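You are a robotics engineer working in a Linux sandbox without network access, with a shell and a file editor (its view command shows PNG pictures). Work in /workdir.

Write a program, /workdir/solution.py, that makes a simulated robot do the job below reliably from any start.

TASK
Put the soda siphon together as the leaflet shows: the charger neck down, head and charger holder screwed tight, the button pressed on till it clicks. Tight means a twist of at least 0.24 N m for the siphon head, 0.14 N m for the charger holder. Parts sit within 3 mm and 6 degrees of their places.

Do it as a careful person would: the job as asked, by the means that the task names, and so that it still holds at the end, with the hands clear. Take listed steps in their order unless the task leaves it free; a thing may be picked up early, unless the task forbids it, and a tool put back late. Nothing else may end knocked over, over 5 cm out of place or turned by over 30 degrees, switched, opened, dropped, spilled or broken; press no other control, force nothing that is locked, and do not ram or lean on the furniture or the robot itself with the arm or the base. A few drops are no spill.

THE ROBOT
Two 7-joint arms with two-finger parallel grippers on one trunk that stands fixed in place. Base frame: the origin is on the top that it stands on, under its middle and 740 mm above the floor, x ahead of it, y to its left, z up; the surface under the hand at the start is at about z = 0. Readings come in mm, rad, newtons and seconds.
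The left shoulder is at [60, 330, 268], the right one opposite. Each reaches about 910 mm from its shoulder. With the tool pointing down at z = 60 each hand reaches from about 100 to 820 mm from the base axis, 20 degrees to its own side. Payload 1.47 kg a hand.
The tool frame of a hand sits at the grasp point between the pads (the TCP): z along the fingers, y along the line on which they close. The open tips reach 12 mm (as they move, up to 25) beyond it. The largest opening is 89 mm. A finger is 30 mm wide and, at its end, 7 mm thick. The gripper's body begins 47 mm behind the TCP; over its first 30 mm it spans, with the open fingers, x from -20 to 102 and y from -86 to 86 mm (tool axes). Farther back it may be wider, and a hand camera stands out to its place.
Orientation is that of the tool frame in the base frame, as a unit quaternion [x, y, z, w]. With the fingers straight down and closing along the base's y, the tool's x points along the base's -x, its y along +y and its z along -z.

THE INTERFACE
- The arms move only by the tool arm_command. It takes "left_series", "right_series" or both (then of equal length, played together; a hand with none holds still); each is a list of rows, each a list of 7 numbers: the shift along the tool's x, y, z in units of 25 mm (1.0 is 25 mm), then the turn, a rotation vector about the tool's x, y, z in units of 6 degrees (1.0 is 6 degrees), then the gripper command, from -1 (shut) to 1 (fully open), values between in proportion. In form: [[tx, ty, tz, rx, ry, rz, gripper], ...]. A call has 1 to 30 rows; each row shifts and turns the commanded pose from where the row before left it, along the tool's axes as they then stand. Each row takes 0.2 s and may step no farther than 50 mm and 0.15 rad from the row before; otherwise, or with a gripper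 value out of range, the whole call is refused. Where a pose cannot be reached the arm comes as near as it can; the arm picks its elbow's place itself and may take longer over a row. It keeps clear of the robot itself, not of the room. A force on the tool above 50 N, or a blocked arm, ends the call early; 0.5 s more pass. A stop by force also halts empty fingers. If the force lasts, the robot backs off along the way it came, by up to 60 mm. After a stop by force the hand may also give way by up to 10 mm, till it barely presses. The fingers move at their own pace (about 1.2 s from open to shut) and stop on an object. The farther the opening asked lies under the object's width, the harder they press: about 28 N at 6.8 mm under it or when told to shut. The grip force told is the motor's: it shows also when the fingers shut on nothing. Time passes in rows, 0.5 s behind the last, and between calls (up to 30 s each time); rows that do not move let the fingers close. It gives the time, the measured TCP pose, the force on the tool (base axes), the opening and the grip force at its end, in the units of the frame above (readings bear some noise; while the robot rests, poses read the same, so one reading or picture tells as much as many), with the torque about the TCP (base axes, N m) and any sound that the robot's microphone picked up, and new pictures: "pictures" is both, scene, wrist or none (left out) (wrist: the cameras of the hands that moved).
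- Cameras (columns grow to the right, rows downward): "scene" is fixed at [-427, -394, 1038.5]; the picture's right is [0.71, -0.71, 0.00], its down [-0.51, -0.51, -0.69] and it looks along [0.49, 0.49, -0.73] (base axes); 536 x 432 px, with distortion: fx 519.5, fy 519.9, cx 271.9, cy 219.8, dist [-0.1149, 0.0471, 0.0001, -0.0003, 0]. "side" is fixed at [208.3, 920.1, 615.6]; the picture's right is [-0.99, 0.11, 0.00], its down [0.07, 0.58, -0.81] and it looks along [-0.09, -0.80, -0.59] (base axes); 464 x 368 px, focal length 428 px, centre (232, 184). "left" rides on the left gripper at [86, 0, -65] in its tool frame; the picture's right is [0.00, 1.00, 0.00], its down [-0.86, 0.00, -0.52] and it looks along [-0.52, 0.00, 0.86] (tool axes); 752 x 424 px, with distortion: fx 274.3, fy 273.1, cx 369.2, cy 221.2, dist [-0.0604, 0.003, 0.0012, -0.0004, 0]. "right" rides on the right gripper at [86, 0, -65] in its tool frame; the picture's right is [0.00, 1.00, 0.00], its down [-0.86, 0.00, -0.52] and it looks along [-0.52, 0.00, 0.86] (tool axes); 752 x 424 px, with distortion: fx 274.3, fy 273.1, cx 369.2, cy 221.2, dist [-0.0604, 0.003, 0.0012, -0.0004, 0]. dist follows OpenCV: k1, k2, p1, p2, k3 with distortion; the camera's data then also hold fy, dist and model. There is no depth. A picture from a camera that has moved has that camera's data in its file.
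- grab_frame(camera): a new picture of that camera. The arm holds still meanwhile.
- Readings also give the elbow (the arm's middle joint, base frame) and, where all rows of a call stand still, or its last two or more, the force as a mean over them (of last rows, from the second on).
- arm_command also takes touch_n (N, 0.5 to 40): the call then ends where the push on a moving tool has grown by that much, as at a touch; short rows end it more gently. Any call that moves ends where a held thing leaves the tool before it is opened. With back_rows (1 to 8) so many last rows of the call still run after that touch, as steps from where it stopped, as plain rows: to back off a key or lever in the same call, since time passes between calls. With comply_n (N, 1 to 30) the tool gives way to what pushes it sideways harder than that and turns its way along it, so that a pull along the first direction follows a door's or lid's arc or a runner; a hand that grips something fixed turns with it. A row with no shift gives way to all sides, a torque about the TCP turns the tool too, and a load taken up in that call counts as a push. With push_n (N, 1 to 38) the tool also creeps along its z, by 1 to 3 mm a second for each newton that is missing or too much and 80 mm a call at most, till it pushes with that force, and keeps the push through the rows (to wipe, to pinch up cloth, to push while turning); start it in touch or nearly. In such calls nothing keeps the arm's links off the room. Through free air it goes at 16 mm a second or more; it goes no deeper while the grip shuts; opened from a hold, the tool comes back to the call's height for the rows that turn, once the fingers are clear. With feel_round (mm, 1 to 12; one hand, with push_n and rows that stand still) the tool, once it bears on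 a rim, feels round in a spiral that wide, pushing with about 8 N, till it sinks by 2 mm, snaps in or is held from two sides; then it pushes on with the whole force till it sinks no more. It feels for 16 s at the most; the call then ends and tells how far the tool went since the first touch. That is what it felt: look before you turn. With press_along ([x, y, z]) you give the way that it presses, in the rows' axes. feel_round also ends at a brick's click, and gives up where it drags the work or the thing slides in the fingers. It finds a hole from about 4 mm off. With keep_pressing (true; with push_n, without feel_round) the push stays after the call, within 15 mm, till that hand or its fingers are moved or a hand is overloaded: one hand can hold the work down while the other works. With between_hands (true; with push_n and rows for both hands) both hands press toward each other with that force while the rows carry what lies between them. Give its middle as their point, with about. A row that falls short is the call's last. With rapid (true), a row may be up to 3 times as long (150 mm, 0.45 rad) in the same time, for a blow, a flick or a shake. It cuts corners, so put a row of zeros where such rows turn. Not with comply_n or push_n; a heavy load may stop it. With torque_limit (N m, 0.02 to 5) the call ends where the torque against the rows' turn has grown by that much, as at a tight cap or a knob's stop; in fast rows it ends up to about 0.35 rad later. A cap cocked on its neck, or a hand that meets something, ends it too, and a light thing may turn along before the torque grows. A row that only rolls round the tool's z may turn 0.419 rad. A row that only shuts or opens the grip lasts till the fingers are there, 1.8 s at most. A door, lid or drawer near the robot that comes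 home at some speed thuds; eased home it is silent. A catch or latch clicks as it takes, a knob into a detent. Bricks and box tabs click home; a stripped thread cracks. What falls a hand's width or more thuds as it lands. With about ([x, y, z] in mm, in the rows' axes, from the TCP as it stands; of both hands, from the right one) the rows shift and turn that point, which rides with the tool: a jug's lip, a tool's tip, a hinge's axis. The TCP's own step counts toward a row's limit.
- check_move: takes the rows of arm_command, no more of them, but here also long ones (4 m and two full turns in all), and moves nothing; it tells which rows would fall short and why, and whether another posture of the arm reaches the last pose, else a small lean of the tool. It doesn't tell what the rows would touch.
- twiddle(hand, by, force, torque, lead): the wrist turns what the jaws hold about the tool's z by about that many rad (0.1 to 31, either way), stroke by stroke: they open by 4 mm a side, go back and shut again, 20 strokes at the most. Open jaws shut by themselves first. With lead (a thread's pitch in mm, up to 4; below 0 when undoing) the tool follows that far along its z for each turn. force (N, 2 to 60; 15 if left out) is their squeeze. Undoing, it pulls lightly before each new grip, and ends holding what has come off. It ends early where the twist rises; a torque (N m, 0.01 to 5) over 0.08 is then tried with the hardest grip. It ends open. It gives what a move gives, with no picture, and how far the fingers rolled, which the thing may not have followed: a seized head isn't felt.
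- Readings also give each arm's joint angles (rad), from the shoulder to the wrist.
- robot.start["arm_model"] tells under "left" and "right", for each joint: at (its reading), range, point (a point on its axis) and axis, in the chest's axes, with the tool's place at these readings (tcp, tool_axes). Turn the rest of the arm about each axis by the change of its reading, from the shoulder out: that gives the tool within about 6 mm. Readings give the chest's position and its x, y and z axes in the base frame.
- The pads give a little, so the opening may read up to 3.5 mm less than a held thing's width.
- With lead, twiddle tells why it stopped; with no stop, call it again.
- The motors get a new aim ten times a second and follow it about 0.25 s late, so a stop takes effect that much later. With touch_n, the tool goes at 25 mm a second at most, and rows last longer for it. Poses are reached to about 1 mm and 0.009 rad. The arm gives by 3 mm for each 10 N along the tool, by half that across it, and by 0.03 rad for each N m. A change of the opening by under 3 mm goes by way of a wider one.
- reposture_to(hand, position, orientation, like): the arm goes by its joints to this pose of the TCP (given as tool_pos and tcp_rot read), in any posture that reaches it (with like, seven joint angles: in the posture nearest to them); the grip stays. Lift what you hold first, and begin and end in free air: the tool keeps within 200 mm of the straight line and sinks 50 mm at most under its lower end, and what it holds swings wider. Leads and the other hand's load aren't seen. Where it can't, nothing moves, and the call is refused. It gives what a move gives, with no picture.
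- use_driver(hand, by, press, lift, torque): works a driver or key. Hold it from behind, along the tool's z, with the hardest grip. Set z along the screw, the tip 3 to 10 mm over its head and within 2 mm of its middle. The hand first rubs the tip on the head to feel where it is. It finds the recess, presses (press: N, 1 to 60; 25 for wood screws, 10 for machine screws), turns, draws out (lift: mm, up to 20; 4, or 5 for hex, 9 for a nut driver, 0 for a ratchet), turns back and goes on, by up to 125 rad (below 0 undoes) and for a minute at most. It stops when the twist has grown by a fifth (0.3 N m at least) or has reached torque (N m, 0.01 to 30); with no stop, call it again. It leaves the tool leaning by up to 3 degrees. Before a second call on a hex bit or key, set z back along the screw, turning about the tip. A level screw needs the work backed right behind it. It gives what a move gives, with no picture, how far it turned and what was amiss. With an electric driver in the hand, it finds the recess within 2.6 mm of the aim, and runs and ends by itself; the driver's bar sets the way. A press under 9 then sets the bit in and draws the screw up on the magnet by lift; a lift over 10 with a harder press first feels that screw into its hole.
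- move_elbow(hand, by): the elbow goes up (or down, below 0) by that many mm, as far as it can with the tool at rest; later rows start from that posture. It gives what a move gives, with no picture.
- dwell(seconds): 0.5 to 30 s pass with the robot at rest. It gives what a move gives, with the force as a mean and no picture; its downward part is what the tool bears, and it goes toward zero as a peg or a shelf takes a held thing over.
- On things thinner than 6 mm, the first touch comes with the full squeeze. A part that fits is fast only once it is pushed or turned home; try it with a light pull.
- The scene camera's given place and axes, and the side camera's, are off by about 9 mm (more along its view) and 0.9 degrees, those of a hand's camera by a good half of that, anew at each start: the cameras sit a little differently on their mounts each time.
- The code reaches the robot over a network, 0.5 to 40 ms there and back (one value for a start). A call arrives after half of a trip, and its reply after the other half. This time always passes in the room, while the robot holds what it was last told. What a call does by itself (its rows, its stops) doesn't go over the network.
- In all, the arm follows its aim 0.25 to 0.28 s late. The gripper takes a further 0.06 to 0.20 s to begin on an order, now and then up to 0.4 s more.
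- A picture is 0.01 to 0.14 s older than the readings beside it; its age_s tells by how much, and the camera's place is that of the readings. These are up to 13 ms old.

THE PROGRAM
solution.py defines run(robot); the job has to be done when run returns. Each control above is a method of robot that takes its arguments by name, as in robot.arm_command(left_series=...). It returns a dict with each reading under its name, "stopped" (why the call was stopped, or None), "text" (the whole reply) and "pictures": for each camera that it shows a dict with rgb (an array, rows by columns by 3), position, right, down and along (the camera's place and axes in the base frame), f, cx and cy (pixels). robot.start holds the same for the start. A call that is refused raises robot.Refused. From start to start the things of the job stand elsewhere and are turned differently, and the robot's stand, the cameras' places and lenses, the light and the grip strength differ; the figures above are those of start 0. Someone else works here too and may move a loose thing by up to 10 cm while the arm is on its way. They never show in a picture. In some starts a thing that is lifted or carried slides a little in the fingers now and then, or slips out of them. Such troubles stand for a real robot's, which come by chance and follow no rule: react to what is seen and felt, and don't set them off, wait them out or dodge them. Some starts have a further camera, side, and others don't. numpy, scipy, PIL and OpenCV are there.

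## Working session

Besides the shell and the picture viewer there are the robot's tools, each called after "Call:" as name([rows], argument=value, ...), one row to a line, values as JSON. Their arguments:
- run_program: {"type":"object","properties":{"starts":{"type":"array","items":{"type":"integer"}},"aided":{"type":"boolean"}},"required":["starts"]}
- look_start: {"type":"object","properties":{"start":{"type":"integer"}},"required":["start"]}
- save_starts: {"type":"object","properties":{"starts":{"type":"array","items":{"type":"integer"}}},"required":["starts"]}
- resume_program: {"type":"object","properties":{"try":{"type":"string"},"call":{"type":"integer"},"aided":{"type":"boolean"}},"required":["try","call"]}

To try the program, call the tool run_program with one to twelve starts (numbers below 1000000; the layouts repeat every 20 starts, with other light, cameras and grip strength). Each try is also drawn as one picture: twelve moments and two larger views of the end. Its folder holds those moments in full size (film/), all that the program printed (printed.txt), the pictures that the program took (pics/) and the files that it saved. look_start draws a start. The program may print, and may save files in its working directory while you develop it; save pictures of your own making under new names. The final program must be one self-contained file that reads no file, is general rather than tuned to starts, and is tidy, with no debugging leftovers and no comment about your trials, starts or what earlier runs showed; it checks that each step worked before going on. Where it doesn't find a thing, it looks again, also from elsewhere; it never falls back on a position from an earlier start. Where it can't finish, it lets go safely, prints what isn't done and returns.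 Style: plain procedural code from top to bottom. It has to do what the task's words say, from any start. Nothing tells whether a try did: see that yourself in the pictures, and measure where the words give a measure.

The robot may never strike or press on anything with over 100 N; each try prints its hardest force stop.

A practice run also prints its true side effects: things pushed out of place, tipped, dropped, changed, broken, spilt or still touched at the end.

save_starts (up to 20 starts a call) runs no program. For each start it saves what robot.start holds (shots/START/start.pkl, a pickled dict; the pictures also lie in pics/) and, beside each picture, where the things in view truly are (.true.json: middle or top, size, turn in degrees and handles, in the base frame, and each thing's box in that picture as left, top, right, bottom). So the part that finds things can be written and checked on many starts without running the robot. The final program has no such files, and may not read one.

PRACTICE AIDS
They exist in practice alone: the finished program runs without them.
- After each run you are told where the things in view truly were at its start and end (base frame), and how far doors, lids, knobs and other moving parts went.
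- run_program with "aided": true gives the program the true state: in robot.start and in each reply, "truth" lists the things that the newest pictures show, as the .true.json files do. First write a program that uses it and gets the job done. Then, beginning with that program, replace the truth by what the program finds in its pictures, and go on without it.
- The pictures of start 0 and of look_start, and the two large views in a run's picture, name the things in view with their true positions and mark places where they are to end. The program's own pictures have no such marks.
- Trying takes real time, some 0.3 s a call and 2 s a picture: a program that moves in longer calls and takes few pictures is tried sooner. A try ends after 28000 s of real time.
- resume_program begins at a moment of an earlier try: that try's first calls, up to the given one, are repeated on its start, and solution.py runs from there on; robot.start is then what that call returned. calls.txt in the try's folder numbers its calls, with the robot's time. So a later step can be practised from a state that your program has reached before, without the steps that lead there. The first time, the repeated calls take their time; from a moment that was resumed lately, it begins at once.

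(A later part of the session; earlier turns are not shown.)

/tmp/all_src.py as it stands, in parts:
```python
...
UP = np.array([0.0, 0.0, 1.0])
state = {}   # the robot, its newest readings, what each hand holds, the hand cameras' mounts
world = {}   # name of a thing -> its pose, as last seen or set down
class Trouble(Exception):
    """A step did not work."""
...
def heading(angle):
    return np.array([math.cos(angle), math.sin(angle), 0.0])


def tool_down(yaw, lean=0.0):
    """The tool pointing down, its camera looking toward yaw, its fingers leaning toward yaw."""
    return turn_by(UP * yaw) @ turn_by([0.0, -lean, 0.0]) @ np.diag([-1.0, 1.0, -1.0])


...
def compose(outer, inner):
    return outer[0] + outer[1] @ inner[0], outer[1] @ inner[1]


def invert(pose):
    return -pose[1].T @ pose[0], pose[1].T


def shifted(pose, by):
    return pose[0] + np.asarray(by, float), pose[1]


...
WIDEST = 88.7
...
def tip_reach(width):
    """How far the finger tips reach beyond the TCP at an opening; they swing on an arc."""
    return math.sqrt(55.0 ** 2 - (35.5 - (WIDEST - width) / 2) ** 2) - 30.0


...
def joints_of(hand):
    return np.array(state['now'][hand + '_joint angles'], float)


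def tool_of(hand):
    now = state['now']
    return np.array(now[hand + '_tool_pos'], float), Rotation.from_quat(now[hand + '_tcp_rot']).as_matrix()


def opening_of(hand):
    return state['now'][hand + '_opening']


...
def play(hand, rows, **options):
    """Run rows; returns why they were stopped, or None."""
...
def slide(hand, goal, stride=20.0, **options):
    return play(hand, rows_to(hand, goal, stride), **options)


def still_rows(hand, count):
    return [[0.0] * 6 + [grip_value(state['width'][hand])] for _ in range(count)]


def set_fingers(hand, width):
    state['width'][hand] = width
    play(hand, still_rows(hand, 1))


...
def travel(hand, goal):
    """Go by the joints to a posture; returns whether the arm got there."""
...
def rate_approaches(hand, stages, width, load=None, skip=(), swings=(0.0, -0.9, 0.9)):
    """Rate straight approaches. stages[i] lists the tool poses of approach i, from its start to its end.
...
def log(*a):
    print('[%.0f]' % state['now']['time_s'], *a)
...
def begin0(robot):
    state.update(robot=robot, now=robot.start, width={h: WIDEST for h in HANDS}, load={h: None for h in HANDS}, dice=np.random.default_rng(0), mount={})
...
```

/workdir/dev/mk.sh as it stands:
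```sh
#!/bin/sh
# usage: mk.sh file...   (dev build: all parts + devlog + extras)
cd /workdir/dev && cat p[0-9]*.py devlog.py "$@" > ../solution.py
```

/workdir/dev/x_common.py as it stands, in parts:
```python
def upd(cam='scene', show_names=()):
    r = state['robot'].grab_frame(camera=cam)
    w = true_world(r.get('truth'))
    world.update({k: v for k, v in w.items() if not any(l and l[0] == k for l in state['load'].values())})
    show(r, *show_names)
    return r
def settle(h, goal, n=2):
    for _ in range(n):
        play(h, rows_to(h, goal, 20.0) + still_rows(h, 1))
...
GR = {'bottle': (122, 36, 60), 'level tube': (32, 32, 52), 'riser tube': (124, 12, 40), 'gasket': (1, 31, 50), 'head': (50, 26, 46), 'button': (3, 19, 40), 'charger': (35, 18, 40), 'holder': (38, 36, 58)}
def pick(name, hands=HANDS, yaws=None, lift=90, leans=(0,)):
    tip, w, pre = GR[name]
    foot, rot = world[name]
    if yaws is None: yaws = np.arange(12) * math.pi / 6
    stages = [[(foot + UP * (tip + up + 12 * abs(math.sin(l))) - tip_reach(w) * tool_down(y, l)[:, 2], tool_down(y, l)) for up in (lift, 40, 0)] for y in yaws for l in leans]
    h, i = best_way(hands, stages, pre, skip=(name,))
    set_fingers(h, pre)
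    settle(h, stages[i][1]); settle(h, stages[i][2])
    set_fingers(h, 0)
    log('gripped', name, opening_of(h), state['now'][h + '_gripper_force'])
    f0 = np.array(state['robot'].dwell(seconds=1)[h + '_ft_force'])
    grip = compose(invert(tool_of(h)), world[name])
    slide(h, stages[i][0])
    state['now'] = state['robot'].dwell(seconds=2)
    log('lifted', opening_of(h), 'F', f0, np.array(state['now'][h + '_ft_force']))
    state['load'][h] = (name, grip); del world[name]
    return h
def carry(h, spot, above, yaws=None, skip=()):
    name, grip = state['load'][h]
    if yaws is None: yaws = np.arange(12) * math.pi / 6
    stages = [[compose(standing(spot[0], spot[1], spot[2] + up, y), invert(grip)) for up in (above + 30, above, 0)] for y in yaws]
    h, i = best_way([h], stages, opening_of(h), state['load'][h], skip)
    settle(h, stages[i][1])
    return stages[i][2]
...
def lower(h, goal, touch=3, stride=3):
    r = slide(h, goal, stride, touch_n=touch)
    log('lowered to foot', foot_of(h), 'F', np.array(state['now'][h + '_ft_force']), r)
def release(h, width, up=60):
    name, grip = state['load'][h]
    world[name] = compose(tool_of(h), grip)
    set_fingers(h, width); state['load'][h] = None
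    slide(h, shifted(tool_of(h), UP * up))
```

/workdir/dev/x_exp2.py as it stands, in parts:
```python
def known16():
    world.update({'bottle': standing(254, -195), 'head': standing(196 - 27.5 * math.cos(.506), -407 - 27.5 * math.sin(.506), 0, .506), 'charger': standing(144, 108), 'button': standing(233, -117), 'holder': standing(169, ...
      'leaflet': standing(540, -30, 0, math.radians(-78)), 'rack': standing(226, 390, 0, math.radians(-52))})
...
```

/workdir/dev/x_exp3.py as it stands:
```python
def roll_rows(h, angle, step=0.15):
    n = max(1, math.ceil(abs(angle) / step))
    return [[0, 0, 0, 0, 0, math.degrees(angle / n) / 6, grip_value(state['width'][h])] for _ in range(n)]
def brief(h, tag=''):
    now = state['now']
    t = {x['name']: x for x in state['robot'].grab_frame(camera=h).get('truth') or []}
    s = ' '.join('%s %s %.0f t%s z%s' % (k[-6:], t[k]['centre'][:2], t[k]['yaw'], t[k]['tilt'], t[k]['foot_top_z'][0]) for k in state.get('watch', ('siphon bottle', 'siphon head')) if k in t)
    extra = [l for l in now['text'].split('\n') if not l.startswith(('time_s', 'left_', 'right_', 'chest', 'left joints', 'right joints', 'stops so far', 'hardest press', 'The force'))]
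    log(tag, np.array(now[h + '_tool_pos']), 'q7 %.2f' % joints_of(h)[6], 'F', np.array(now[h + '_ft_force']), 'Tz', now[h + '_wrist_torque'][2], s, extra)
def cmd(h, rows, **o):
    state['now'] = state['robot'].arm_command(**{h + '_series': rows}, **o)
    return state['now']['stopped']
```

```bash
cd /workdir && cat >> dev/x_exp3.py <<'E'
def side_hold(h, site, skip):
    opts = [(y, math.pi / 2 - 0.6, 72) for y in np.arange(24) * math.pi / 12]
    stages = [[(site + UP * (z + up) - (8 + b) * heading(y), tool_down(y, l)) for b, up in ((90, 40), (45, 0), (0, 0))] for y, l, z in opts]
    for r, i, j in rate_approaches(h, stages, WIDEST, skip=skip):
        if travel(h, j[0]): break
    else: raise Trouble('no side')
    set_fingers(h, WIDEST)
    settle(h, stages[i][1], 1); settle(h, stages[i][2]); set_fingers(h, 0)
    log('side hold', opts[i], opening_of(h), np.array(state['now'][h + '_ft_force']))
    return opts[i][0] + math.pi
def head_yaw(h):
    rot = compose(tool_of(h), state['load'][h][1])[1]
    return math.atan2(rot[1, 0], rot[0, 0])
E
cat > dev/x_run.py <<'E'
def run(robot):
    begin0(robot); known16()
    state['width']['left'] = 50
    slide('left', shifted(tool_of('left'), 80 * UP))
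    site = np.array([254., -195, 0])
    h = pick('head', yaws=.506 + np.array([0, math.pi, .4, -.4, .4 + math.pi, math.pi - .4, .8, -.8, .8 + math.pi, math.pi - .8]), lift=60, leans=(0.15, 0.3, -0.15, -0.3, 0.45, -0.45))
    g = carry(h, np.array([290., 60, 0]), 15); lower(h, shifted(g, -3 * UP)); release(h, 46); upd(h, ['head'])
    yaw = math.atan2(world['head'][1][1, 0], world['head'][1][0, 0])
    h = pick('head', hands=['right'], yaws=yaw + np.array([0, math.pi]), lift=60)
    SK = ('bottle', 'riser tube', 'gasket', 'level tube')
    g = carry(h, site + UP * 130, 45, skip=SK, yaws=[-0.5])
    block = side_hold('left', site, SK); upd(h, ['bottle', 'head']); upd('side'); upd('scene')
    site = world['bottle'][0] * [1, 1, 0]
    g = (np.array([site[0], site[1], g[0][2]]), g[1])
    settle(h, shifted(g, 45 * UP))
    lower(h, shifted(g, -15 * UP))
    head = compose(tool_of(h), state['load'][h][1])
    set_fingers(h, 40); play(h, roll_rows(h, (-2.6 - joints_of(h)[6]) * 1.0, 0.4)); settle(h, (np.array([site[0], site[1], tool_of(h)[0][2]]), tool_of(h)[1])); set_fingers(h, 0)
    state['load'][h] = ('head', compose(invert(tool_of(h)), head))
    brief(h, 'regrip')
    total = 0
    for cycle in range(6):
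        free = (head_yaw(h) - block - 0.8) % (2 * math.pi)
        log('free', free, 'block', block)
        for i in range(3):
            r = cmd(h, roll_rows(h, free / 3, 0.2), push_n=6, torque_limit=0.12); brief(h, i)
            if r: break
        if r: break
        set_fingers('left', WIDEST)
        cmd(h, roll_rows(h, -(2 * math.pi - 1.6), 0.3)); brief(h, 'back')
        set_fingers('left', 0); brief(h, 'closed')
    for i in range(10):
        r = cmd(h, roll_rows(h, 0.06, 0.03) + still_rows(h, 3), push_n=6); brief(h, 'fine')
        if abs(state['now'][h + '_wrist_torque'][2]) > 0.42: break
E
dev/mk.sh x_common.py x_exp2.py x_exp3.py x_run.py
```

```text
(no output)
```

Call:
resume_program(try="007_start16", call=84, aided=true)

```text
start 16: the program crashed; ended at 143 s after 23 calls; force stops 0; side effects: none; picture: runs/013_start16/film.png
truly, at the start (base frame, mm): siphon bottle middle [254.0, -195.0, 70.0], turned -139.0 degrees; level tube middle [178.0, 162.0, 21.0], turned 145.0 degrees; riser tube middle [226.0, 390.0, 74.0], turned -52.0 degrees; gasket ring middle [66.0, -99.0, 4.0], turned -109.0 degrees; gas charger middle [144.0, 108.0, 32.0], turned -70.0 degrees; siphon head middle [196.0, -407.0, 35.0], turned 29.0 degrees; push button middle [233.0, -117.0, 8.0], turned -48.0 degrees; charger holder middle [169.0, -183.0, 36.0], turned -102.0 degrees; soda siphon leaflet middle [540.0, -30.0, 133.0], turned -78.0 degrees; tube holder middle [226.0, 390.0, 38.0], turned -52.0 degrees
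truly, at the end (base frame, mm): siphon bottle middle [254.0, -195.0, 70.0], turned -139.0 degrees; level tube middle [254.0, -194.0, 129.0], turned 60.0 degrees; riser tube middle [253.0, -195.0, 97.0], turned -149.0 degrees; gasket ring middle [254.0, -196.0, 156.0], turned -151.0 degrees; gas charger middle [144.0, 108.0, 32.0], turned -70.0 degrees; siphon head middle [171.0, -417.0, 35.0], turned 30.0 degrees; push button middle [233.0, -117.0, 8.0], turned -48.0 degrees; charger holder middle [169.0, -183.0, 36.0], turned -102.0 degrees; soda siphon leaflet middle [540.0, -30.0, 133.0], turned -78.0 degrees; tube holder middle [226.0, 390.0, 38.0], turned -52.0 degrees
[119] way right 30.5 [-0.54 -0.64  0.03  2.85 -0.08  1.37 -0.19]
[125] gripped head 26.3 23.7
[130] lifted 0.0 F [0.1 0.3 0. ] [0.6 0.8 0.1]
[131]   call right reposture [ 181.4 -423.5  136.9] F [ 0.2 -0.1  0.7] T [ 0.    0.02 -0.02] w 0.0 19.4 stopped (right hand): the held thing left the tool; the commanded pose is now the measured one 
[131]   POSTURE differs [ 0.24 -0.09 -0.01  2.29 -0.    1.39 -0.  ] [-0.51 -0.64 -0.01  2.85 -0.1   1.37 -0.17]
[135] way right 35.7 [ 1.08  0.45  0.01  1.73 -0.1   1.41 -0.17]
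[140] lowered to foot [289.49  59.6   -3.14] F [ 0.5  1.3 -0.2] None
[143]    truth siphon head [171.0, -417.0, 35.0] 30.0 0 [0.0, 70.0]
Traceback (most recent call last):
  File "solution.py", line 726, in run
    h = pick('head', hands=['right'], yaws=yaw + np.array([0, math.pi]), lift=60)
  File "solution.py", line 648, in pick
    h, i = best_way(hands, stages, pre, skip=(name,))
           ~~~~~~~~^^^^^^^^^^^^^^^^^^^^^^^^^^^^^^^^^^
  File "solution.py", line 641, in best_way
    raise Trouble('no way')
<run_path>.Trouble: no way
```

```bash
cd /workdir; cut -c1-260 $(ls -d runs/* | tail -1)/printed.txt
```

```text
[119] way right 30.5 [-0.54 -0.64  0.03  2.85 -0.08  1.37 -0.19]
[125] gripped head 26.3 23.7
[130] lifted 0.0 F [0.1 0.3 0. ] [0.6 0.8 0.1]
[131]   call right reposture [ 181.4 -423.5  136.9] F [ 0.2 -0.1  0.7] T [ 0.    0.02 -0.02] w 0.0 19.4 stopped (right hand): the held thing left the tool; the commanded pose is now the measured one 
[131]   POSTURE differs [ 0.24 -0.09 -0.01  2.29 -0.    1.39 -0.  ] [-0.51 -0.64 -0.01  2.85 -0.1   1.37 -0.17]
[135] way right 35.7 [ 1.08  0.45  0.01  1.73 -0.1   1.41 -0.17]
[140] lowered to foot [289.49  59.6   -3.14] F [ 0.5  1.3 -0.2] None
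[143]    truth siphon head [171.0, -417.0, 35.0] 30.0 0 [0.0, 70.0]
Traceback (most recent call last):
  File "solution.py", line 726, in run
    h = pick('head', hands=['right'], yaws=yaw + np.array([0, math.pi]), lift=60)
  File "solution.py", line 648, in pick
    h, i = best_way(hands, stages, pre, skip=(name,))
           ~~~~~~~~^^^^^^^^^^^^^^^^^^^^^^^^^^^^^^^^^^
  File "solution.py", line 641, in best_way
    raise Trouble('no way')
<run_path>.Trouble: no way
```

View /workdir/runs/013_start16/film.png

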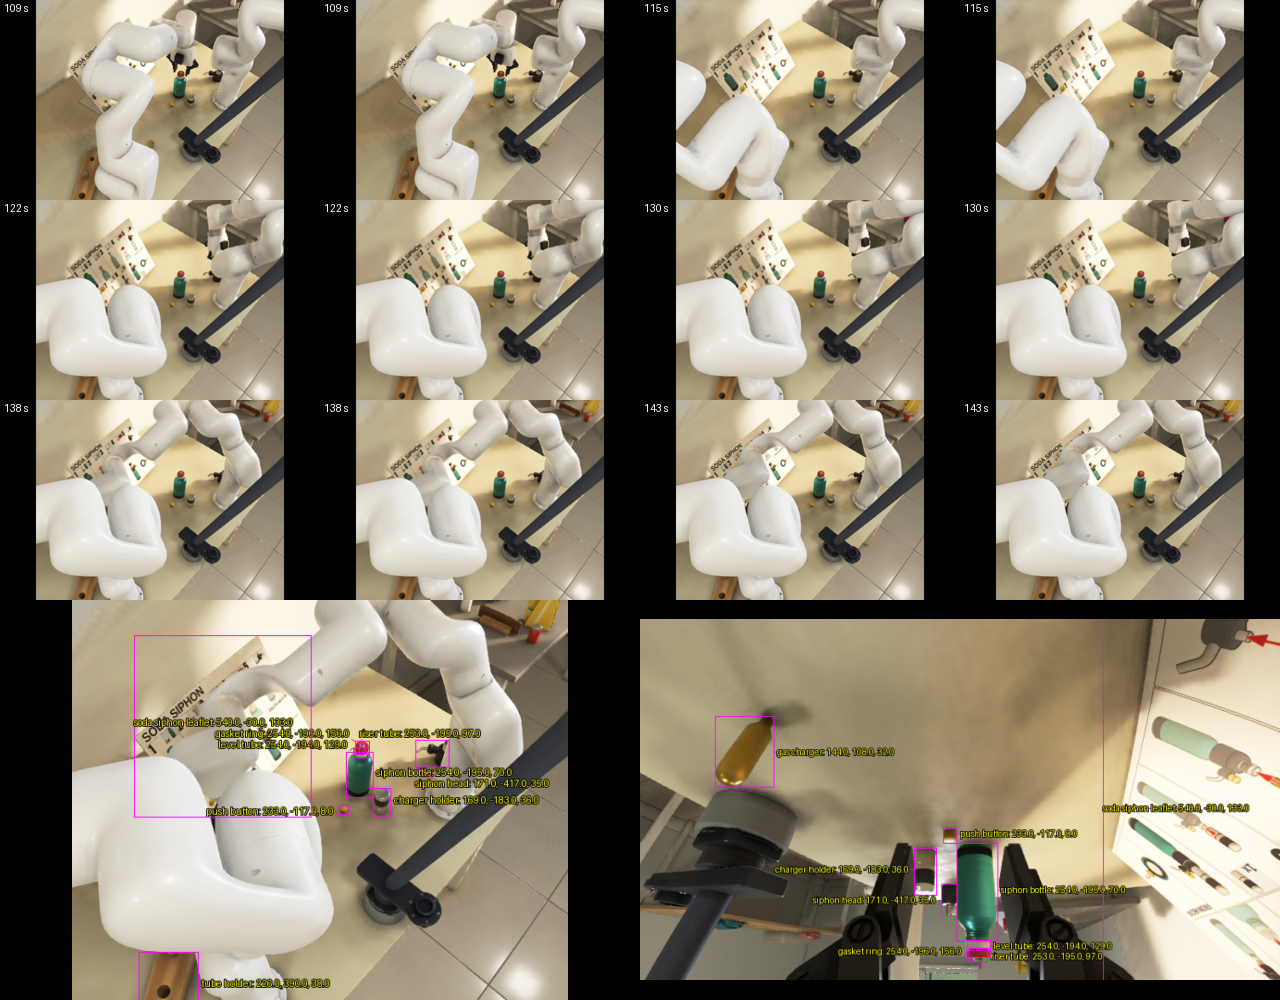

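```bash
cd /workdir && python3 - <<'E'
s=open('dev/x_common.py').read()
s=s.replace("def pick(name,","def pick1(name,")
s=s.replace("""    slide(h, stages[i][0])
    state['now'] = state['robot'].dwell(seconds=2)
    log('lifted', opening_of(h), 'F', f0, np.array(state['now'][h + '_ft_force']))
""","""    slide(h, stages[i][0])
    log('lifted', opening_of(h), tool_of(h)[0] - stages[i][2][0])
    if opening_of(h) < 3:
        set_fingers(h, pre); slide(h, stages[i][0]); upd(h, [name]); upd('scene', [name]); return None
""")
s=s.replace("""    f0 = np.array(state['robot'].dwell(seconds=1)[h + '_ft_force'])
""","")
s+="""def pick(name, **k):
    for _ in range(3):
        h = pick1(name, **k)
        if h: return h
"""
open('dev/x_common.py','w').write(s)
E
dev/mk.sh x_common.py x_exp2.py x_exp3.py x_run.py
```

```text
(no output)
```

Call:
resume_program(try="007_start16", call=84, aided=true)

```text
start 16: the program ran to its end; ended at 282 s after 139 calls; force stops 0; side effects: siphon bottle is still touched; siphon riser is still touched; picture: runs/014_start16/film.png
truly, at the start (base frame, mm): siphon bottle middle [254.0, -195.0, 70.0], turned -139.0 degrees; level tube middle [178.0, 162.0, 21.0], turned 145.0 degrees; riser tube middle [226.0, 390.0, 74.0], turned -52.0 degrees; gasket ring middle [66.0, -99.0, 4.0], turned -109.0 degrees; gas charger middle [144.0, 108.0, 32.0], turned -70.0 degrees; siphon head middle [196.0, -407.0, 35.0], turned 29.0 degrees; push button middle [233.0, -117.0, 8.0], turned -48.0 degrees; charger holder middle [169.0, -183.0, 36.0], turned -102.0 degrees; soda siphon leaflet middle [540.0, -30.0, 133.0], turned -78.0 degrees; tube holder middle [226.0, 390.0, 38.0], turned -52.0 degrees
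truly, at the end (base frame, mm): siphon bottle middle [254.0, -195.0, 70.0], turned -139.0 degrees; level tube middle [254.0, -195.0, 129.0], turned 56.0 degrees; riser tube middle [256.0, -195.0, 97.0], turned 49.0 degrees; gasket ring middle [256.0, -195.0, 156.0], turned 47.0 degrees; gas charger middle [144.0, 108.0, 32.0], turned -70.0 degrees; siphon head middle [367.0, 91.0, 18.0], turned 81.0 degrees; push button middle [233.0, -117.0, 8.0], turned -48.0 degrees; charger holder middle [169.0, -183.0, 36.0], turned -102.0 degrees; soda siphon leaflet middle [542.0, -30.0, 133.0], turned -79.0 degrees
.0] 81 t90 z-21.0 []
[251] back [ 255.2 -195.   189.3] q7 -2.06 F [-0.1 -0.1  4.5] Tz 0.0 bottle [254.0, -195.0] -139 t0 z0.0 n head [367.0, 91.0] 81 t90 z-21.0 []
[253] closed [ 255.2 -194.9  189.3] q7 -2.06 F [0.6 0.2 4.4] Tz 0.02 bottle [254.0, -195.0] -139 t0 z0.0 n head [367.0, 91.0] 81 t90 z-21.0 []
[253] free 4.678671152845135 block 6.544984694978735
[256] 0 [ 254.6 -194.4  189.2] q7 -0.74 F [-0.1  0.2  6.7] Tz 0.03 bottle [254.0, -195.0] -139 t0 z0.0 n head [367.0, 91.0] 81 t90 z-21.0 []
[258] 1 [ 254.7 -194.9  189.2] q7 0.56 F [0.7 1.3 5.5] Tz 0.04 bottle [254.0, -195.0] -139 t0 z0.0 n head [367.0, 91.0] 81 t90 z-21.0 []
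[260] 2 [ 255.  -195.2  189.2] q7 1.87 F [0.6 0.2 5.9] Tz 0.01 bottle [254.0, -195.0] -139 t0 z0.0 n head [367.0, 91.0] 81 t90 z-21.0 []
[265] back [ 254.8 -194.7  189.2] q7 -2.03 F [-0.9 -0.8  7.9] Tz 0.01 bottle [254.0, -195.0] -139 t0 z0.0 n head [367.0, 91.0] 81 t90 z-21.0 []
[267] closed [ 254.9 -194.6  189.6] q7 -2.03 F [-0.4 -1.6  6.2] Tz 0.03 bottle [254.0, -195.0] -139 t0 z0.0 n head [367.0, 91.0] 81 t90 z-21.0 []
[268] fine [ 254.4 -194.9  189.5] q7 -1.98 F [-0.2  0.4  4.2] Tz 0.0 bottle [254.0, -195.0] -139 t0 z0.0 n head [367.0, 91.0] 81 t90 z-21.0 []
[270] fine [ 254.5 -194.5  189.5] q7 -1.93 F [-0.8 -0.2  6.3] Tz 0.02 bottle [254.0, -195.0] -139 t0 z0.0 n head [367.0, 91.0] 81 t90 z-21.0 []
[272] fine [ 254.8 -194.5  189.5] q7 -1.88 F [-0.8 -1.4  6.8] Tz 0.03 bottle [254.0, -195.0] -139 t0 z0.0 n head [367.0, 91.0] 81 t90 z-21.0 []
[273] fine [ 254.4 -194.7  189.5] q7 -1.83 F [-1.3  0.   6.5] Tz 0.03 bottle [254.0, -195.0] -139 t0 z0.0 n head [367.0, 91.0] 81 t90 z-21.0 []
[275] fine [ 254.6 -194.5  189.5] q7 -1.78 F [-0.8  0.3  6.6] Tz 0.03 bottle [254.0, -195.0] -139 t0 z0.0 n head [367.0, 91.0] 81 t90 z-21.0 []
[276] fine [ 254.  -194.8  189.3] q7 -1.73 F [0.4 0.6 3.9] Tz -0.03 bottle [254.0, -195.0] -139 t0 z0.0 n head [367.0, 91.0] 81 t90 z-21.0 []
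[278] fine [ 254.4 -194.5  189.2] q7 -1.68 F [ 0.1 -0.3  5. ] Tz -0.01 bottle [254.0, -195.0] -139 t0 z0.0 n head [367.0, 91.0] 81 t90 z-21.0 []
[279] fine [ 254.4 -194.7  189.3] q7 -1.63 F [-1.8  0.3  5.8] Tz 0.04 bottle [254.0, -195.0] -139 t0 z0.0 n head [367.0, 91.0] 81 t90 z-21.0 []
[281] fine [ 254.3 -195.   189.2] q7 -1.58 F [1.  0.7 4.8] Tz 0.05 bottle [254.0, -195.0] -139 t0 z0.0 n head [367.0, 91.0] 81 t90 z-21.0 []
[282] fine [ 254.8 -194.5  189.2] q7 -1.53 F [-0.5 -0.3  4.5] Tz 0.04 bottle [254.0, -195.0] -139 t0 z0.0 n head [367.0, 91.0] 81 t90 z-21.0 []
```

```bash
cd /workdir; cut -c1-260 $(ls -d runs/* | tail -1)/printed.txt
```

```text
[119] way right 30.5 [-0.54 -0.64  0.03  2.85 -0.08  1.37 -0.19]
[126] gripped head 26.5 24.1
[127] lifted 26.5 [-1.09  0.86 59.21]
[132] way right 35.7 [ 1.08  0.45  0.01  1.73 -0.09  1.41 -0.17]
[137]   call right {'touch_n': 3} [293.4  70.6  77.6] F [-0.5  0.5  0.1] T [ 0.    0.01 -0.03] w 25.8 23.3 stopped in row 7 (right hand): the force on the tool changed by as much as was asked; the commanded pose now l 
[137] lowered to foot [289.87  59.41   0.08] F [-0.5  0.5  0.1] stopped in row 7 (right hand): the force on the tool changed by as much as was asked; the commanded pose now lies on the row's line, as far along as the tool got
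[139]    truth siphon head [275.0, 83.0, 35.0] 125.0 0 [0.0, 70.0]
[142] way right 36.0 [ 1.04  0.07 -0.    2.24  0.    0.83  2.  ]
[148] gripped head 25.5 23.8
[149] lifted 25.5 [ 0.53  0.03 59.96]
[152]   call right reposture [300.9 -64.  232.2] F [1.1 0.3 0.5] T [ 0.    0.05 -0.02] w 0.0 16.7 stopped (right hand): the held thing left the tool; the commanded pose is now the measured one ['heard: thud']
[156] way right 33.8 [-0.01 -0.97  0.41  2.56  0.33  1.51 -2.43]
[174] side hold (np.float64(3.4033920413889427), 0.9707963267948966, 72) 59.3 [-0.4  1.1  1. ]
[174]    truth siphon bottle [254.0, -195.0, 70.0] -139.0 0 [0.0, 140.0]
[174]    truth siphon head [367.0, 91.0, 18.0] 81.0 90 [-21.0, 57.0]
[180] lowered to foot [ 253.76 -194.54  114.9 ] F [0.6 0.4 0. ] None
[186] regrip [ 254.7 -195.3  189.9] q7 -2.57 F [0.5 0.  0.2] Tz -0.03 bottle [254.0, -196.0] -139 t0 z0.0 n head [367.0, 91.0] 81 t90 z-21.0 []
[186] free 4.725368322411181 block 6.544984694978735
[188] 0 [ 254.5 -194.4  189.3] q7 -1.22 F [-0.2 -0.2  6.3] Tz 0.05 bottle [254.0, -196.0] -139 t0 z0.0 n head [367.0, 91.0] 81 t90 z-21.0 []
[190] 1 [ 254.3 -194.8  189.3] q7 0.14 F [ 0.8 -0.6  5. ] Tz 0.05 bottle [254.0, -196.0] -139 t0 z0.0 n head [367.0, 91.0] 81 t90 z-21.0 []
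[192] 2 [ 254.4 -194.9  189.3] q7 1.55 F [ 0.  -1.   8.3] Tz 0.03 bottle [254.0, -196.0] -139 t0 z0.0 n head [367.0, 91.0] 81 t90 z-21.0 []
[198] back [ 254.8 -194.3  189.3] q7 -2.38 F [0.4 0.  5.8] Tz -0.02 bottle [254.0, -196.0] -139 t0 z0.0 n head [367.0, 91.0] 81 t90 z-21.0 []
[199] closed [ 254.8 -194.3  189.3] q7 -2.38 F [ 0.1 -0.2  6.3] Tz 0.0 bottle [254.0, -196.0] -139 t0 z0.0 n head [367.0, 91.0] 81 t90 z-21.0 []
[199] free 4.690833923428209 block 6.544984694978735
[202] 0 [ 254.8 -194.2  189.3] q7 -1.04 F [ 0.5 -0.2  7.8] Tz 0.05 bottle [254.0, -196.0] -139 t0 z0.0 n head [367.0, 91.0] 81 t90 z-21.0 []
[204] 1 [ 254.5 -194.9  189.3] q7 0.29 F [-2.5  0.3  6.6] Tz 0.01 bottle [254.0, -196.0] -139 t0 z0.0 n head [367.0, 91.0] 81 t90 z-21.0 []
[206] 2 [ 254.5 -194.8  189.4] q7 1.65 F [-1.1  1.3  4.5] Tz 0.02 bottle [254.0, -196.0] -139 t0 z0.0 n head [367.0, 91.0] 81 t90 z-21.0 []
[211] back [ 254.9 -194.4  189.3] q7 -2.27 F [ 0.  -0.5  6.1] Tz 0.02 bottle [254.0, -196.0] -139 t0 z0.0 n head [367.0, 91.0] 81 t90 z-21.0 []
[213] closed [ 254.9 -194.4  189.3] q7 -2.27 F [-0.1  0.2  6.1] Tz 0.03 bottle [254.0, -196.0] -139 t0 z0.0 n head [367.0, 91.0] 81 t90 z-21.0 []
[213] free 4.682967919609876 block 6.544984694978735
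[215] 0 [ 254.8 -194.6  189.3] q7 -0.94 F [-1.8  1.1  6.5] Tz 0.02 bottle [254.0, -196.0] -139 t0 z0.0 n head [367.0, 91.0] 81 t90 z-21.0 []
[217] 1 [ 254.5 -194.4  189.3] q7 0.38 F [-0.9  1.1  5.8] Tz 0.02 bottle [254.0, -196.0] -139 t0 z0.0 n head [367.0, 91.0] 81 t90 z-21.0 []
[219] 2 [ 254.3 -194.7  189.3] q7 1.71 F [0.1 0.1 6.1] Tz 0.01 bottle [254.0, -196.0] -139 t0 z0.0 n head [367.0, 91.0] 81 t90 z-21.0 []
[224] back [ 254.6 -194.8  189.3] q7 -2.19 F [-0.6 -0.2  7.2] Tz -0.03 bottle [254.0, -196.0] -139 t0 z0.0 n head [367.0, 91.0] 81 t90 z-21.0 []
[226] closed [ 254.7 -194.7  189.3] q7 -2.19 F [-0.8 -1.1  6.5] Tz 0.0 bottle [254.0, -196.0] -139 t0 z0.0 n head [367.0, 91.0] 81 t90 z-21.0 []
[226] free 4.68297822620818 block 6.544984694978735
[228] 0 [ 254.3 -194.7  189.3] q7 -0.87 F [-0.1  0.2  6.8] Tz 0.06 bottle [254.0, -196.0] -139 t0 z0.0 n head [367.0, 91.0] 81 t90 z-21.0 []
[230] 1 [ 254.4 -194.6  189.3] q7 0.45 F [0.3 1.1 6.2] Tz 0.03 bottle [254.0, -196.0] -139 t0 z0.0 n head [367.0, 91.0] 81 t90 z-21.0 []
[233] 2 [ 254.1 -194.9  189.3] q7 1.77 F [ 0.7 -0.6  7.2] Tz 0.01 bottle [254.0, -196.0] -139 t0 z0.0 n head [367.0, 91.0] 81 t90 z-21.0 []
[238] back [ 255.2 -194.8  189.2] q7 -2.12 F [ 0.7 -0.9  6.8] Tz -0.01 bottle [254.0, -196.0] -139 t0 z0.0 n head [367.0, 91.0] 81 t90 z-21.0 []
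[240] closed [ 255.2 -194.8  189.2] q7 -2.12 F [0.1 0.  6.5] Tz 0.0 bottle [254.0, -195.0] -139 t0 z0.0 n head [367.0, 91.0] 81 t90 z-21.0 []
[240] free 4.684920563161176 block 6.544984694978735
[242] 0 [ 254.8 -194.5  189.4] q7 -0.80 F [-0.4 -0.3  6.9] Tz 0.05 bottle [254.0, -195.0] -139 t0 z0.0 n head [367.0, 91.0] 81 t90 z-21.0 []
[244] 1 [ 255.1 -194.7  189.4] q7 0.51 F [-3.  -0.3  7. ] Tz 0.04 bottle [254.0, -195.0] -139 t0 z0.0 n head [367.0, 91.0] 81 t90 z-21.0 []
[246] 2 [ 255.  -195.1  189.3] q7 1.82 F [0.3 1.2 6.6] Tz 0.03 bottle [254.0, -195.0] -139 t0 z0.0 n head [367.0, 91.0] 81 t90 z-21.0 []
[251] back [ 255.2 -195.   189.3] q7 -2.06 F [-0.1 -0.1  4.5] Tz 0.0 bottle [254.0, -195.0] -139 t0 z0.0 n head [367.0, 91.0] 81 t90 z-21.0 []
[253] closed [ 255.2 -194.9  189.3] q7 -2.06 F [0.6 0.2 4.4] Tz 0.02 bottle [254.0, -195.0] -139 t0 z0.0 n head [367.0, 91.0] 81 t90 z-21.0 []
[253] free 4.678671152845135 block 6.544984694978735
[256] 0 [ 254.6 -194.4  189.2] q7 -0.74 F [-0.1  0.2  6.7] Tz 0.03 bottle [254.0, -195.0] -139 t0 z0.0 n head [367.0, 91.0] 81 t90 z-21.0 []
[258] 1 [ 254.7 -194.9  189.2] q7 0.56 F [0.7 1.3 5.5] Tz 0.04 bottle [254.0, -195.0] -139 t0 z0.0 n head [367.0, 91.0] 81 t90 z-21.0 []
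[260] 2 [ 255.  -195.2  189.2] q7 1.87 F [0.6 0.2 5.9] Tz 0.01 bottle [254.0, -195.0] -139 t0 z0.0 n head [367.0, 91.0] 81 t90 z-21.0 []
[265] back [ 254.8 -194.7  189.2] q7 -2.03 F [-0.9 -0.8  7.9] Tz 0.01 bottle [254.0, -195.0] -139 t0 z0.0 n head [367.0, 91.0] 81 t90 z-21.0 []
[267] closed [ 254.9 -194.6  189.6] q7 -2.03 F [-0.4 -1.6  6.2] Tz 0.03 bottle [254.0, -195.0] -139 t0 z0.0 n head [367.0, 91.0] 81 t90 z-21.0 []
[268] fine [ 254.4 -194.9  189.5] q7 -1.98 F [-0.2  0.4  4.2] Tz 0.0 bottle [254.0, -195.0] -139 t0 z0.0 n head [367.0, 91.0] 81 t90 z-21.0 []
[270] fine [ 254.5 -194.5  189.5] q7 -1.93 F [-0.8 -0.2  6.3] Tz 0.02 bottle [254.0, -195.0] -139 t0 z0.0 n head [367.0, 91.0] 81 t90 z-21.0 []
[272] fine [ 254.8 -194.5  189.5] q7 -1.88 F [-0.8 -1.4  6.8] Tz 0.03 bottle [254.0, -195.0] -139 t0 z0.0 n head [367.0, 91.0] 81 t90 z-21.0 []
[273] fine [ 254.4 -194.7  189.5] q7 -1.83 F [-1.3  0.   6.5] Tz 0.03 bottle [254.0, -195.0] -139 t0 z0.0 n head [367.0, 91.0] 81 t90 z-21.0 []
[275] fine [ 254.6 -194.5  189.5] q7 -1.78 F [-0.8  0.3  6.6] Tz 0.03 bottle [254.0, -195.0] -139 t0 z0.0 n head [367.0, 91.0] 81 t90 z-21.0 []
[276] fine [ 254.  -194.8  189.3] q7 -1.73 F [0.4 0.6 3.9] Tz -0.03 bottle [254.0, -195.0] -139 t0 z0.0 n head [367.0, 91.0] 81 t90 z-21.0 []
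[278] fine [ 254.4 -194.5  189.2] q7 -1.68 F [ 0.1 -0.3  5. ] Tz -0.01 bottle [254.0, -195.0] -139 t0 z0.0 n head [367.0, 91.0] 81 t90 z-21.0 []
[279] fine [ 254.4 -194.7  189.3] q7 -1.63 F [-1.8  0.3  5.8] Tz 0.04 bottle [254.0, -195.0] -139 t0 z0.0 n head [367.0, 91.0] 81 t90 z-21.0 []
[281] fine [ 254.3 -195.   189.2] q7 -1.58 F [1.  0.7 4.8] Tz 0.05 bottle [254.0, -195.0] -139 t0 z0.0 n head [367.0, 91.0] 81 t90 z-21.0 []
[282] fine [ 254.8 -194.5  189.2] q7 -1.53 F [-0.5 -0.3  4.5] Tz 0.04 bottle [254.0, -195.0] -139 t0 z0.0 n head [367.0, 91.0] 81 t90 z-21.0 []
```

```bash
cd /workdir; for r in runs/0{06,07,09,10,11,12,13,14}*; do echo $r $(stat -c '%y' $r/solution.py | cut -c12-19) $(stat -c '%y' $r/printed.txt | cut -c12-19) $(stat -c '%y' $r/film.png | cut -c12-19) $(ls $r/pics | grep -c png) $(tail -1 $r/calls.txt); done; ls -la --time-style=full-iso runs/014_start16/pics | cut -c35-100 | head -50; nproc; uptime
```

```text
runs/006_start0 16:27:19 16:28:33 00:00:00 10 28 39.6 s grab_frame
runs/007_start16 16:29:29 16:32:21 00:00:00 23 86 110.6 s grab_frame
runs/009_start16 16:37:39 16:38:56 00:00:00 3 118 157.3 s grab_frame
runs/010_start16 16:39:53 16:41:41 00:00:00 7 128 169.3 s dwell
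runs/011_start16 16:42:49 16:45:09 00:00:00 10 148 185.3 s grab_frame
runs/012_start16 16:46:40 16:48:53 00:00:00 15 145 181.0 s grab_frame
runs/013_start16 16:52:04 16:52:46 00:00:00 1 107 142.6 s grab_frame
runs/014_start16 16:54:07 17:04:43 00:00:00 45 223 282.3 s grab_frame

26-12-21 17:04:43.687733663 +0000 .
26-12-21 17:05:41.062690434 +0000 ..
70-01-01 00:00:00.000000000 +0000 128_right.json
70-01-01 00:00:00.000000000 +0000 128_right.png
70-01-01 00:00:00.000000000 +0000 154_right.json
70-01-01 00:00:00.000000000 +0000 154_right.png
70-01-01 00:00:00.000000000 +0000 155_side.json
70-01-01 00:00:00.000000000 +0000 155_side.png
70-01-01 00:00:00.000000000 +0000 156_scene.json
70-01-01 00:00:00.000000000 +0000 156_scene.png
70-01-01 00:00:00.000000000 +0000 166_right.json
70-01-01 00:00:00.000000000 +0000 166_right.png
70-01-01 00:00:00.000000000 +0000 168_right.json
70-01-01 00:00:00.000000000 +0000 168_right.png
70-01-01 00:00:00.000000000 +0000 170_right.json
70-01-01 00:00:00.000000000 +0000 170_right.png
70-01-01 00:00:00.000000000 +0000 172_right.json
70-01-01 00:00:00.000000000 +0000 172_right.png
70-01-01 00:00:00.000000000 +0000 176_right.json
70-01-01 00:00:00.000000000 +0000 176_right.png
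70-01-01 00:00:00.000000000 +0000 178_right.json
70-01-01 00:00:00.000000000 +0000 178_right.png
70-01-01 00:00:00.000000000 +0000 180_right.json
70-01-01 00:00:00.000000000 +0000 180_right.png
70-01-01 00:00:00.000000000 +0000 182_right.json
70-01-01 00:00:00.000000000 +0000 182_right.png
70-01-01 00:00:00.000000000 +0000 185_right.json
70-01-01 00:00:00.000000000 +0000 185_right.png
70-01-01 00:00:00.000000000 +0000 188_right.json
70-01-01 00:00:00.000000000 +0000 188_right.png
70-01-01 00:00:00.000000000 +0000 190_right.json
70-01-01 00:00:00.000000000 +0000 190_right.png
70-01-01 00:00:00.000000000 +0000 192_right.json
70-01-01 00:00:00.000000000 +0000 192_right.png
70-01-01 00:00:00.000000000 +0000 195_right.json
70-01-01 00:00:00.000000000 +0000 195_right.png
70-01-01 00:00:00.000000000 +0000 197_right.json
70-01-01 00:00:00.000000000 +0000 197_right.png
70-01-01 00:00:00.000000000 +0000 200_right.json
70-01-01 00:00:00.000000000 +0000 200_right.png
70-01-01 00:00:00.000000000 +0000 202_right.json
70-01-01 00:00:00.000000000 +0000 202_right.png
70-01-01 00:00:00.000000000 +0000 204_right.json
70-01-01 00:00:00.000000000 +0000 204_right.png
70-01-01 00:00:00.000000000 +0000 207_right.json
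70-01-01 00:00:00.000000000 +0000 207_right.png
70-01-01 00:00:00.000000000 +0000 209_right.json
70-01-01 00:00:00.000000000 +0000 209_right.png
70-01-01 00:00:00.000000000 +0000 212_right.json
2
 17:06:20 up  1:13,  0 users,  load average: 0.07, 0.04, 0.00
```

```bash
cd /workdir && python3 - <<'E'
s=open('dev/x_exp3.py').read()
s=s.replace("""def brief(h, tag=''):
    now = state['now']
    t = {x['name']: x for x in state['robot'].grab_frame(camera=h).get('truth') or []}""","""def brief(h, tag='', pic=False):
    now = state['now']
    t = {x['name']: x for x in state['robot'].grab_frame(camera=h).get('truth') or []} if pic else {}""")
open('dev/x_exp3.py','w').write(s)
s=open('dev/x_common.py').read()
s=s.replace("""        if travel(h, j[0]):
            log('way', h, round(r, 1), j[0])
            return h, i
""","""        if travel(h, j[0]):
            log('way', h, round(r, 1), j[0])
            return h, i
        if state['now']['stopped']: break
""")
open('dev/x_common.py','w').write(s)
E
cat > dev/x_run.py <<'E'
def run(robot):
    begin0(robot); known16()
    state['width']['left'] = 50
    slide('left', shifted(tool_of('left'), 80 * UP))
    site = np.array([254., -195, 0])
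    h = pick('head', hands=['right'], yaws=.506 + np.array([0, math.pi, .4, -.4, .4 + math.pi, math.pi - .4, .8, -.8, .8 + math.pi, math.pi - .8]), lift=60, leans=(0.15, 0.3, -0.15, -0.3, 0.45, -0.45))
    SK = ('bottle', 'riser tube', 'gasket', 'level tube')
    g = carry(h, site + UP * 130, 45, skip=SK, yaws=[-0.5, -1, -1.5])
    lower(h, shifted(g, -15 * UP))
    if opening_of(h) < 5: raise Trouble('lost')
    head = compose(tool_of(h), state['load'][h][1])
    set_fingers(h, 44); state['load'][h] = None; brief(h, 'let go', True)
    slide(h, shifted(tool_of(h), 35 * UP))
    block = side_hold('left', site, SK)
    opts = [tool_down(y) for y in np.arange(24) * math.pi / 12]
    st = [[(site + UP * (137 + 50 + tip_reach(26) + up), r) for up in (40, 0)] for r in opts]
    r, i, j = min(rate_approaches(h, st, 44, skip=SK, swings=(0,)), key=lambda c: abs(c[2][0][6] + 2.5))
    travel(h, j[0]); settle(h, st[i][0], 1); settle(h, st[i][1]); set_fingers(h, 0)
    state['load'][h] = ('head', compose(invert(tool_of(h)), head))
    brief(h, 'regrip', True); upd('side'); upd('scene')
    for cycle in range(6):
        free = (head_yaw(h) - block - 0.8) % (2 * math.pi)
        log('free', free, 'block', block)
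        for i in range(3):
            r = cmd(h, roll_rows(h, free / 3, 0.25), push_n=6, torque_limit=0.12); brief(h, i, i == 2)
            if r: break
        if r: break
        set_fingers('left', 75)
        slide(h, shifted(tool_of(h), 2.5 * UP)); cmd(h, roll_rows(h, -(2 * math.pi - 1.6), 0.4)); cmd(h, still_rows(h, 3), push_n=6); brief(h, 'back', True)
        set_fingers('left', 0); brief(h, 'closed')
    for i in range(12):
        r = cmd(h, roll_rows(h, 0.08, 0.04) + still_rows(h, 2), push_n=6); brief(h, 'fine')
        if abs(state['now'][h + '_wrist_torque'][2]) > 0.42: break
    brief(h, 'end', True)
    set_fingers(h, 44); slide(h, shifted(tool_of(h), 50 * UP)); brief(h, 'end', True)
    state['now'] = robot.dwell(seconds=0.5)
E
dev/mk.sh x_common.py x_exp2.py x_exp3.py x_run.py
```

```text
(no output)
```

Call:
resume_program(try="007_start16", call=84, aided=true)

```text
start 16: the program ran to its end; ended at 230 s after 88 calls; force stops 0; side effects: siphon bottle is still touched; picture: runs/015_start16/film.png
truly, at the start (base frame, mm): siphon bottle middle [254.0, -195.0, 70.0], turned -139.0 degrees; level tube middle [178.0, 162.0, 21.0], turned 145.0 degrees; riser tube middle [226.0, 390.0, 74.0], turned -52.0 degrees; gasket ring middle [66.0, -99.0, 4.0], turned -109.0 degrees; gas charger middle [144.0, 108.0, 32.0], turned -70.0 degrees; siphon head middle [196.0, -407.0, 35.0], turned 29.0 degrees; push button middle [233.0, -117.0, 8.0], turned -48.0 degrees; charger holder middle [169.0, -183.0, 36.0], turned -102.0 degrees; soda siphon leaflet middle [540.0, -30.0, 133.0], turned -78.0 degrees; tube holder middle [226.0, 390.0, 38.0], turned -52.0 degrees
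truly, at the end (base frame, mm): siphon bottle middle [251.0, -196.0, 70.0], turned -74.0 degrees; level tube middle [250.0, -196.0, 129.0], turned 125.0 degrees; riser tube middle [251.0, -197.0, 97.0], turned -84.0 degrees; gasket ring middle [252.0, -197.0, 156.0], turned -86.0 degrees; gas charger middle [144.0, 108.0, 32.0], turned -70.0 degrees; siphon head middle [269.0, -176.0, 163.0], turned 47.0 degrees; push button middle [233.0, -117.0, 8.0], turned -48.0 degrees; charger holder middle [169.0, -183.0, 36.0], turned -102.0 degrees; soda siphon leaflet middle [540.0, -30.0, 133.0], turned -78.0 degrees
 207.6] q7 1.50 F [-2.   1.1  4.2] Tz 0.0 bottle [254.0, -196.0] 122 t0 z0.0 n head [268.0, -172.0] 61 t0 z132.0 []
[187] back [ 255.3 -194.9  207.7] q7 -2.34 F [-0.6 -1.9  7.8] Tz 0.02 bottle [254.0, -196.0] 25 t0 z0.0 n head [277.0, -210.0] -32 t0 z132.0 []
[189] closed [ 255.3 -194.9  207.7] q7 -2.34 F [-1.4 -1.8  8. ] Tz -0.01  []
[189] free 4.678419986081823 block 6.544984694978735
[191] 0 [ 255.5 -195.1  206.9] q7 -1.05 F [-2.2 -3.   5. ] Tz 0.04  []
[193] 1 [ 254.7 -194.8  206.2] q7 0.25 F [-2.1 -0.2  3.6] Tz 0.03  []
[195] 2 [ 255.3 -194.4  205.2] q7 1.54 F [-2.3  0.9  4.2] Tz 0.03 bottle [254.0, -196.0] 25 t1 z0.0 n head [268.0, -172.0] 61 t1 z130.0 []
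[202] back [ 255.5 -194.3  205.2] q7 -2.31 F [-1.5 -1.2  6.5] Tz -0.02 bottle [254.0, -194.0] -68 t0 z0.0 n head [278.0, -209.0] -31 t0 z130.0 []
[204] closed [ 255.5 -194.6  205.2] q7 -2.31 F [-2.7 -1.   7.5] Tz 0.02  []
[204] free 4.688417646609201 block 6.544984694978735
[206] 0 [ 255.1 -195.5  204.6] q7 -1.02 F [-3.7 -1.8  6.3] Tz 0.05  []
[207] 1 [ 254.5 -195.   203.5] q7 0.29 F [-1.9 -1.3  4.4] Tz 0.04  []
[210] 2 [ 254.6 -194.   202.7] q7 1.55 F [ 0.1 -0.5 -0.1] Tz -0.17 bottle [254.0, -195.0] -67 t0 z0.0 n head [267.0, -171.0] 62 t0 z128.0 ['stopped in row 7 (right hand): the torque grew by the amount asked; the commanded pose is now the measured one']
[211] fine [ 254.7 -193.6  202.7] q7 1.61 F [-0.9 -0.9  6.4] Tz 0.29  []
[212] fine [ 254.9 -193.7  202.6] q7 1.67 F [-2.2  0.4  5.9] Tz 0.32  []
[214] fine [ 255.  -193.6  202.6] q7 1.74 F [-2.4  0.4  5.6] Tz 0.38  []
[215] fine [ 254.7 -193.2  202.2] q7 1.81 F [-1.3 -0.2  6. ] Tz 0.33  []
[216] fine [ 254.8 -193.3  201.9] q7 1.88 F [-1.4 -0.7  5.6] Tz 0.28  []
[218] fine [ 254.9 -193.7  201.7] q7 1.94 F [-1.4  1.2  6.6] Tz 0.26  []
[219] fine [ 254.7 -193.2  201.4] q7 2.01 F [-0.7  0.5  5.6] Tz 0.16  []
[220] fine [ 254.8 -193.3  201. ] q7 2.08 F [ 0.1 -0.1  6.1] Tz 0.11  []
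[222] fine [ 255.2 -193.1  200.4] q7 2.15 F [-1.3  0.1  7. ] Tz 0.19  []
[223] fine [ 254.9 -193.2  200.3] q7 2.21 F [-1.2 -0.6  5.6] Tz 0.32  []
[224] fine [ 255.  -193.2  200.2] q7 2.28 F [-2.7 -1.1  6.3] Tz 0.31  []
[226] fine [ 254.8 -193.3  199.9] q7 2.35 F [-0.7  0.8  4.9] Tz 0.33  []
[226] end [ 254.8 -193.3  199.9] q7 2.35 F [-0.7  0.8  4.9] Tz 0.33 bottle [253.0, -195.0] -74 t0 z0.0 n head [271.0, -175.0] 47 t0 z128.0 []
[229] end [ 254.8 -194.2  246.4] q7 2.36 F [ 0.   0.2 -0.7] Tz -0.02 bottle [251.0, -196.0] -74 t0 z0.0 n head [269.0, -176.0] 47 t0 z128.0 []
```

```bash
cd /workdir; cut -c1-230 $(ls -d runs/* | tail -1)/printed.txt | head -30
```

```text
[120] way right 30.5 [-0.54 -0.64  0.03  2.85 -0.08  1.37 -0.19]
[126] gripped head 26.4 23.9
[128] lifted 26.4 [-1.19  0.96 59.51]
[130] way right 33.3 [-0.36 -0.96  0.29  2.61  0.64  1.69  1.1 ]
[136]   call right {'touch_n': 3} [ 256.5 -206.4  214.7] F [-0.1  1.3  0.4] T [0.02 0.04 0.01] w 26.4 23.7 stopped in row 15 (right hand): the force on the tool changed by as much as was asked; the commanded pose now  
[136] lowered to foot [ 254.99 -194.88  137.34] F [-0.1  1.3  0.4] stopped in row 15 (right hand): the force on the tool changed by as much as was asked; the commanded pose now lies on the row's line, as far along as the tool got
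[137] let go [ 256.6 -206.4  214.7] q7 1.04 F [1.1 0.  0.5] Tz 0.0 bottle [254.0, -195.0] -139 t0 z0.0 n head [278.0, -207.0] -26 t0 z137.0 []
[152] side hold (np.float64(3.4033920413889427), 0.9707963267948966, 72) 59.2 [ 0.1 -1.4 -0.7]
[162] regrip [ 255.1 -195.2  212. ] q7 -2.52 F [0.1 0.4 0.1] Tz 0.01 bottle [254.0, -195.0] -139 t0 z0.0 n head [279.0, -207.0] -26 t0 z137.0 []
[162] free 4.714417124685478 block 6.544984694978735
[164] 0 [ 255.2 -195.7  211.4] q7 -1.20 F [-2.1 -2.3  3.9] Tz 0.05  []
[166] 1 [ 254.7 -194.8  210.7] q7 0.12 F [-2.4 -0.5  4.3] Tz 0.03  []
[168] 2 [ 254.7 -194.7  209.8] q7 1.43 F [-0.6  2.1  3.7] Tz 0.01 bottle [254.0, -195.0] -139 t0 z0.0 n head [267.0, -171.0] 63 t0 z135.0 []
[174] back [ 255.4 -195.3  209.6] q7 -2.41 F [-1.1 -1.3  6.4] Tz -0.01 bottle [254.0, -196.0] 122 t0 z0.0 n head [277.0, -210.0] -31 t0 z135.0 []
[176] closed [ 255.4 -195.3  209.6] q7 -2.41 F [-1.3 -0.1  6.2] Tz 0.03  []
[176] free 4.682419747343934 block 6.544984694978735
[178] 0 [ 255.  -195.6  209.1] q7 -1.10 F [-1.8 -1.3  6.5] Tz 0.09  []
[180] 1 [ 254.4 -195.   208.4] q7 0.20 F [-3.1 -0.1  5.8] Tz 0.01  []
[181] 2 [ 254.5 -194.3  207.6] q7 1.50 F [-2.   1.1  4.2] Tz 0.0 bottle [254.0, -196.0] 122 t0 z0.0 n head [268.0, -172.0] 61 t0 z132.0 []
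[187] back [ 255.3 -194.9  207.7] q7 -2.34 F [-0.6 -1.9  7.8] Tz 0.02 bottle [254.0, -196.0] 25 t0 z0.0 n head [277.0, -210.0] -32 t0 z132.0 []
[189] closed [ 255.3 -194.9  207.7] q7 -2.34 F [-1.4 -1.8  8. ] Tz -0.01  []
[189] free 4.678419986081823 block 6.544984694978735
[191] 0 [ 255.5 -195.1  206.9] q7 -1.05 F [-2.2 -3.   5. ] Tz 0.04  []
[193] 1 [ 254.7 -194.8  206.2] q7 0.25 F [-2.1 -0.2  3.6] Tz 0.03  []
[195] 2 [ 255.3 -194.4  205.2] q7 1.54 F [-2.3  0.9  4.2] Tz 0.03 bottle [254.0, -196.0] 25 t1 z0.0 n head [268.0, -172.0] 61 t1 z130.0 []
[202] back [ 255.5 -194.3  205.2] q7 -2.31 F [-1.5 -1.2  6.5] Tz -0.02 bottle [254.0, -194.0] -68 t0 z0.0 n head [278.0, -209.0] -31 t0 z130.0 []
[204] closed [ 255.5 -194.6  205.2] q7 -2.31 F [-2.7 -1.   7.5] Tz 0.02  []
[204] free 4.688417646609201 block 6.544984694978735
[206] 0 [ 255.1 -195.5  204.6] q7 -1.02 F [-3.7 -1.8  6.3] Tz 0.05  []
[207] 1 [ 254.5 -195.   203.5] q7 0.29 F [-1.9 -1.3  4.4] Tz 0.04  []
```

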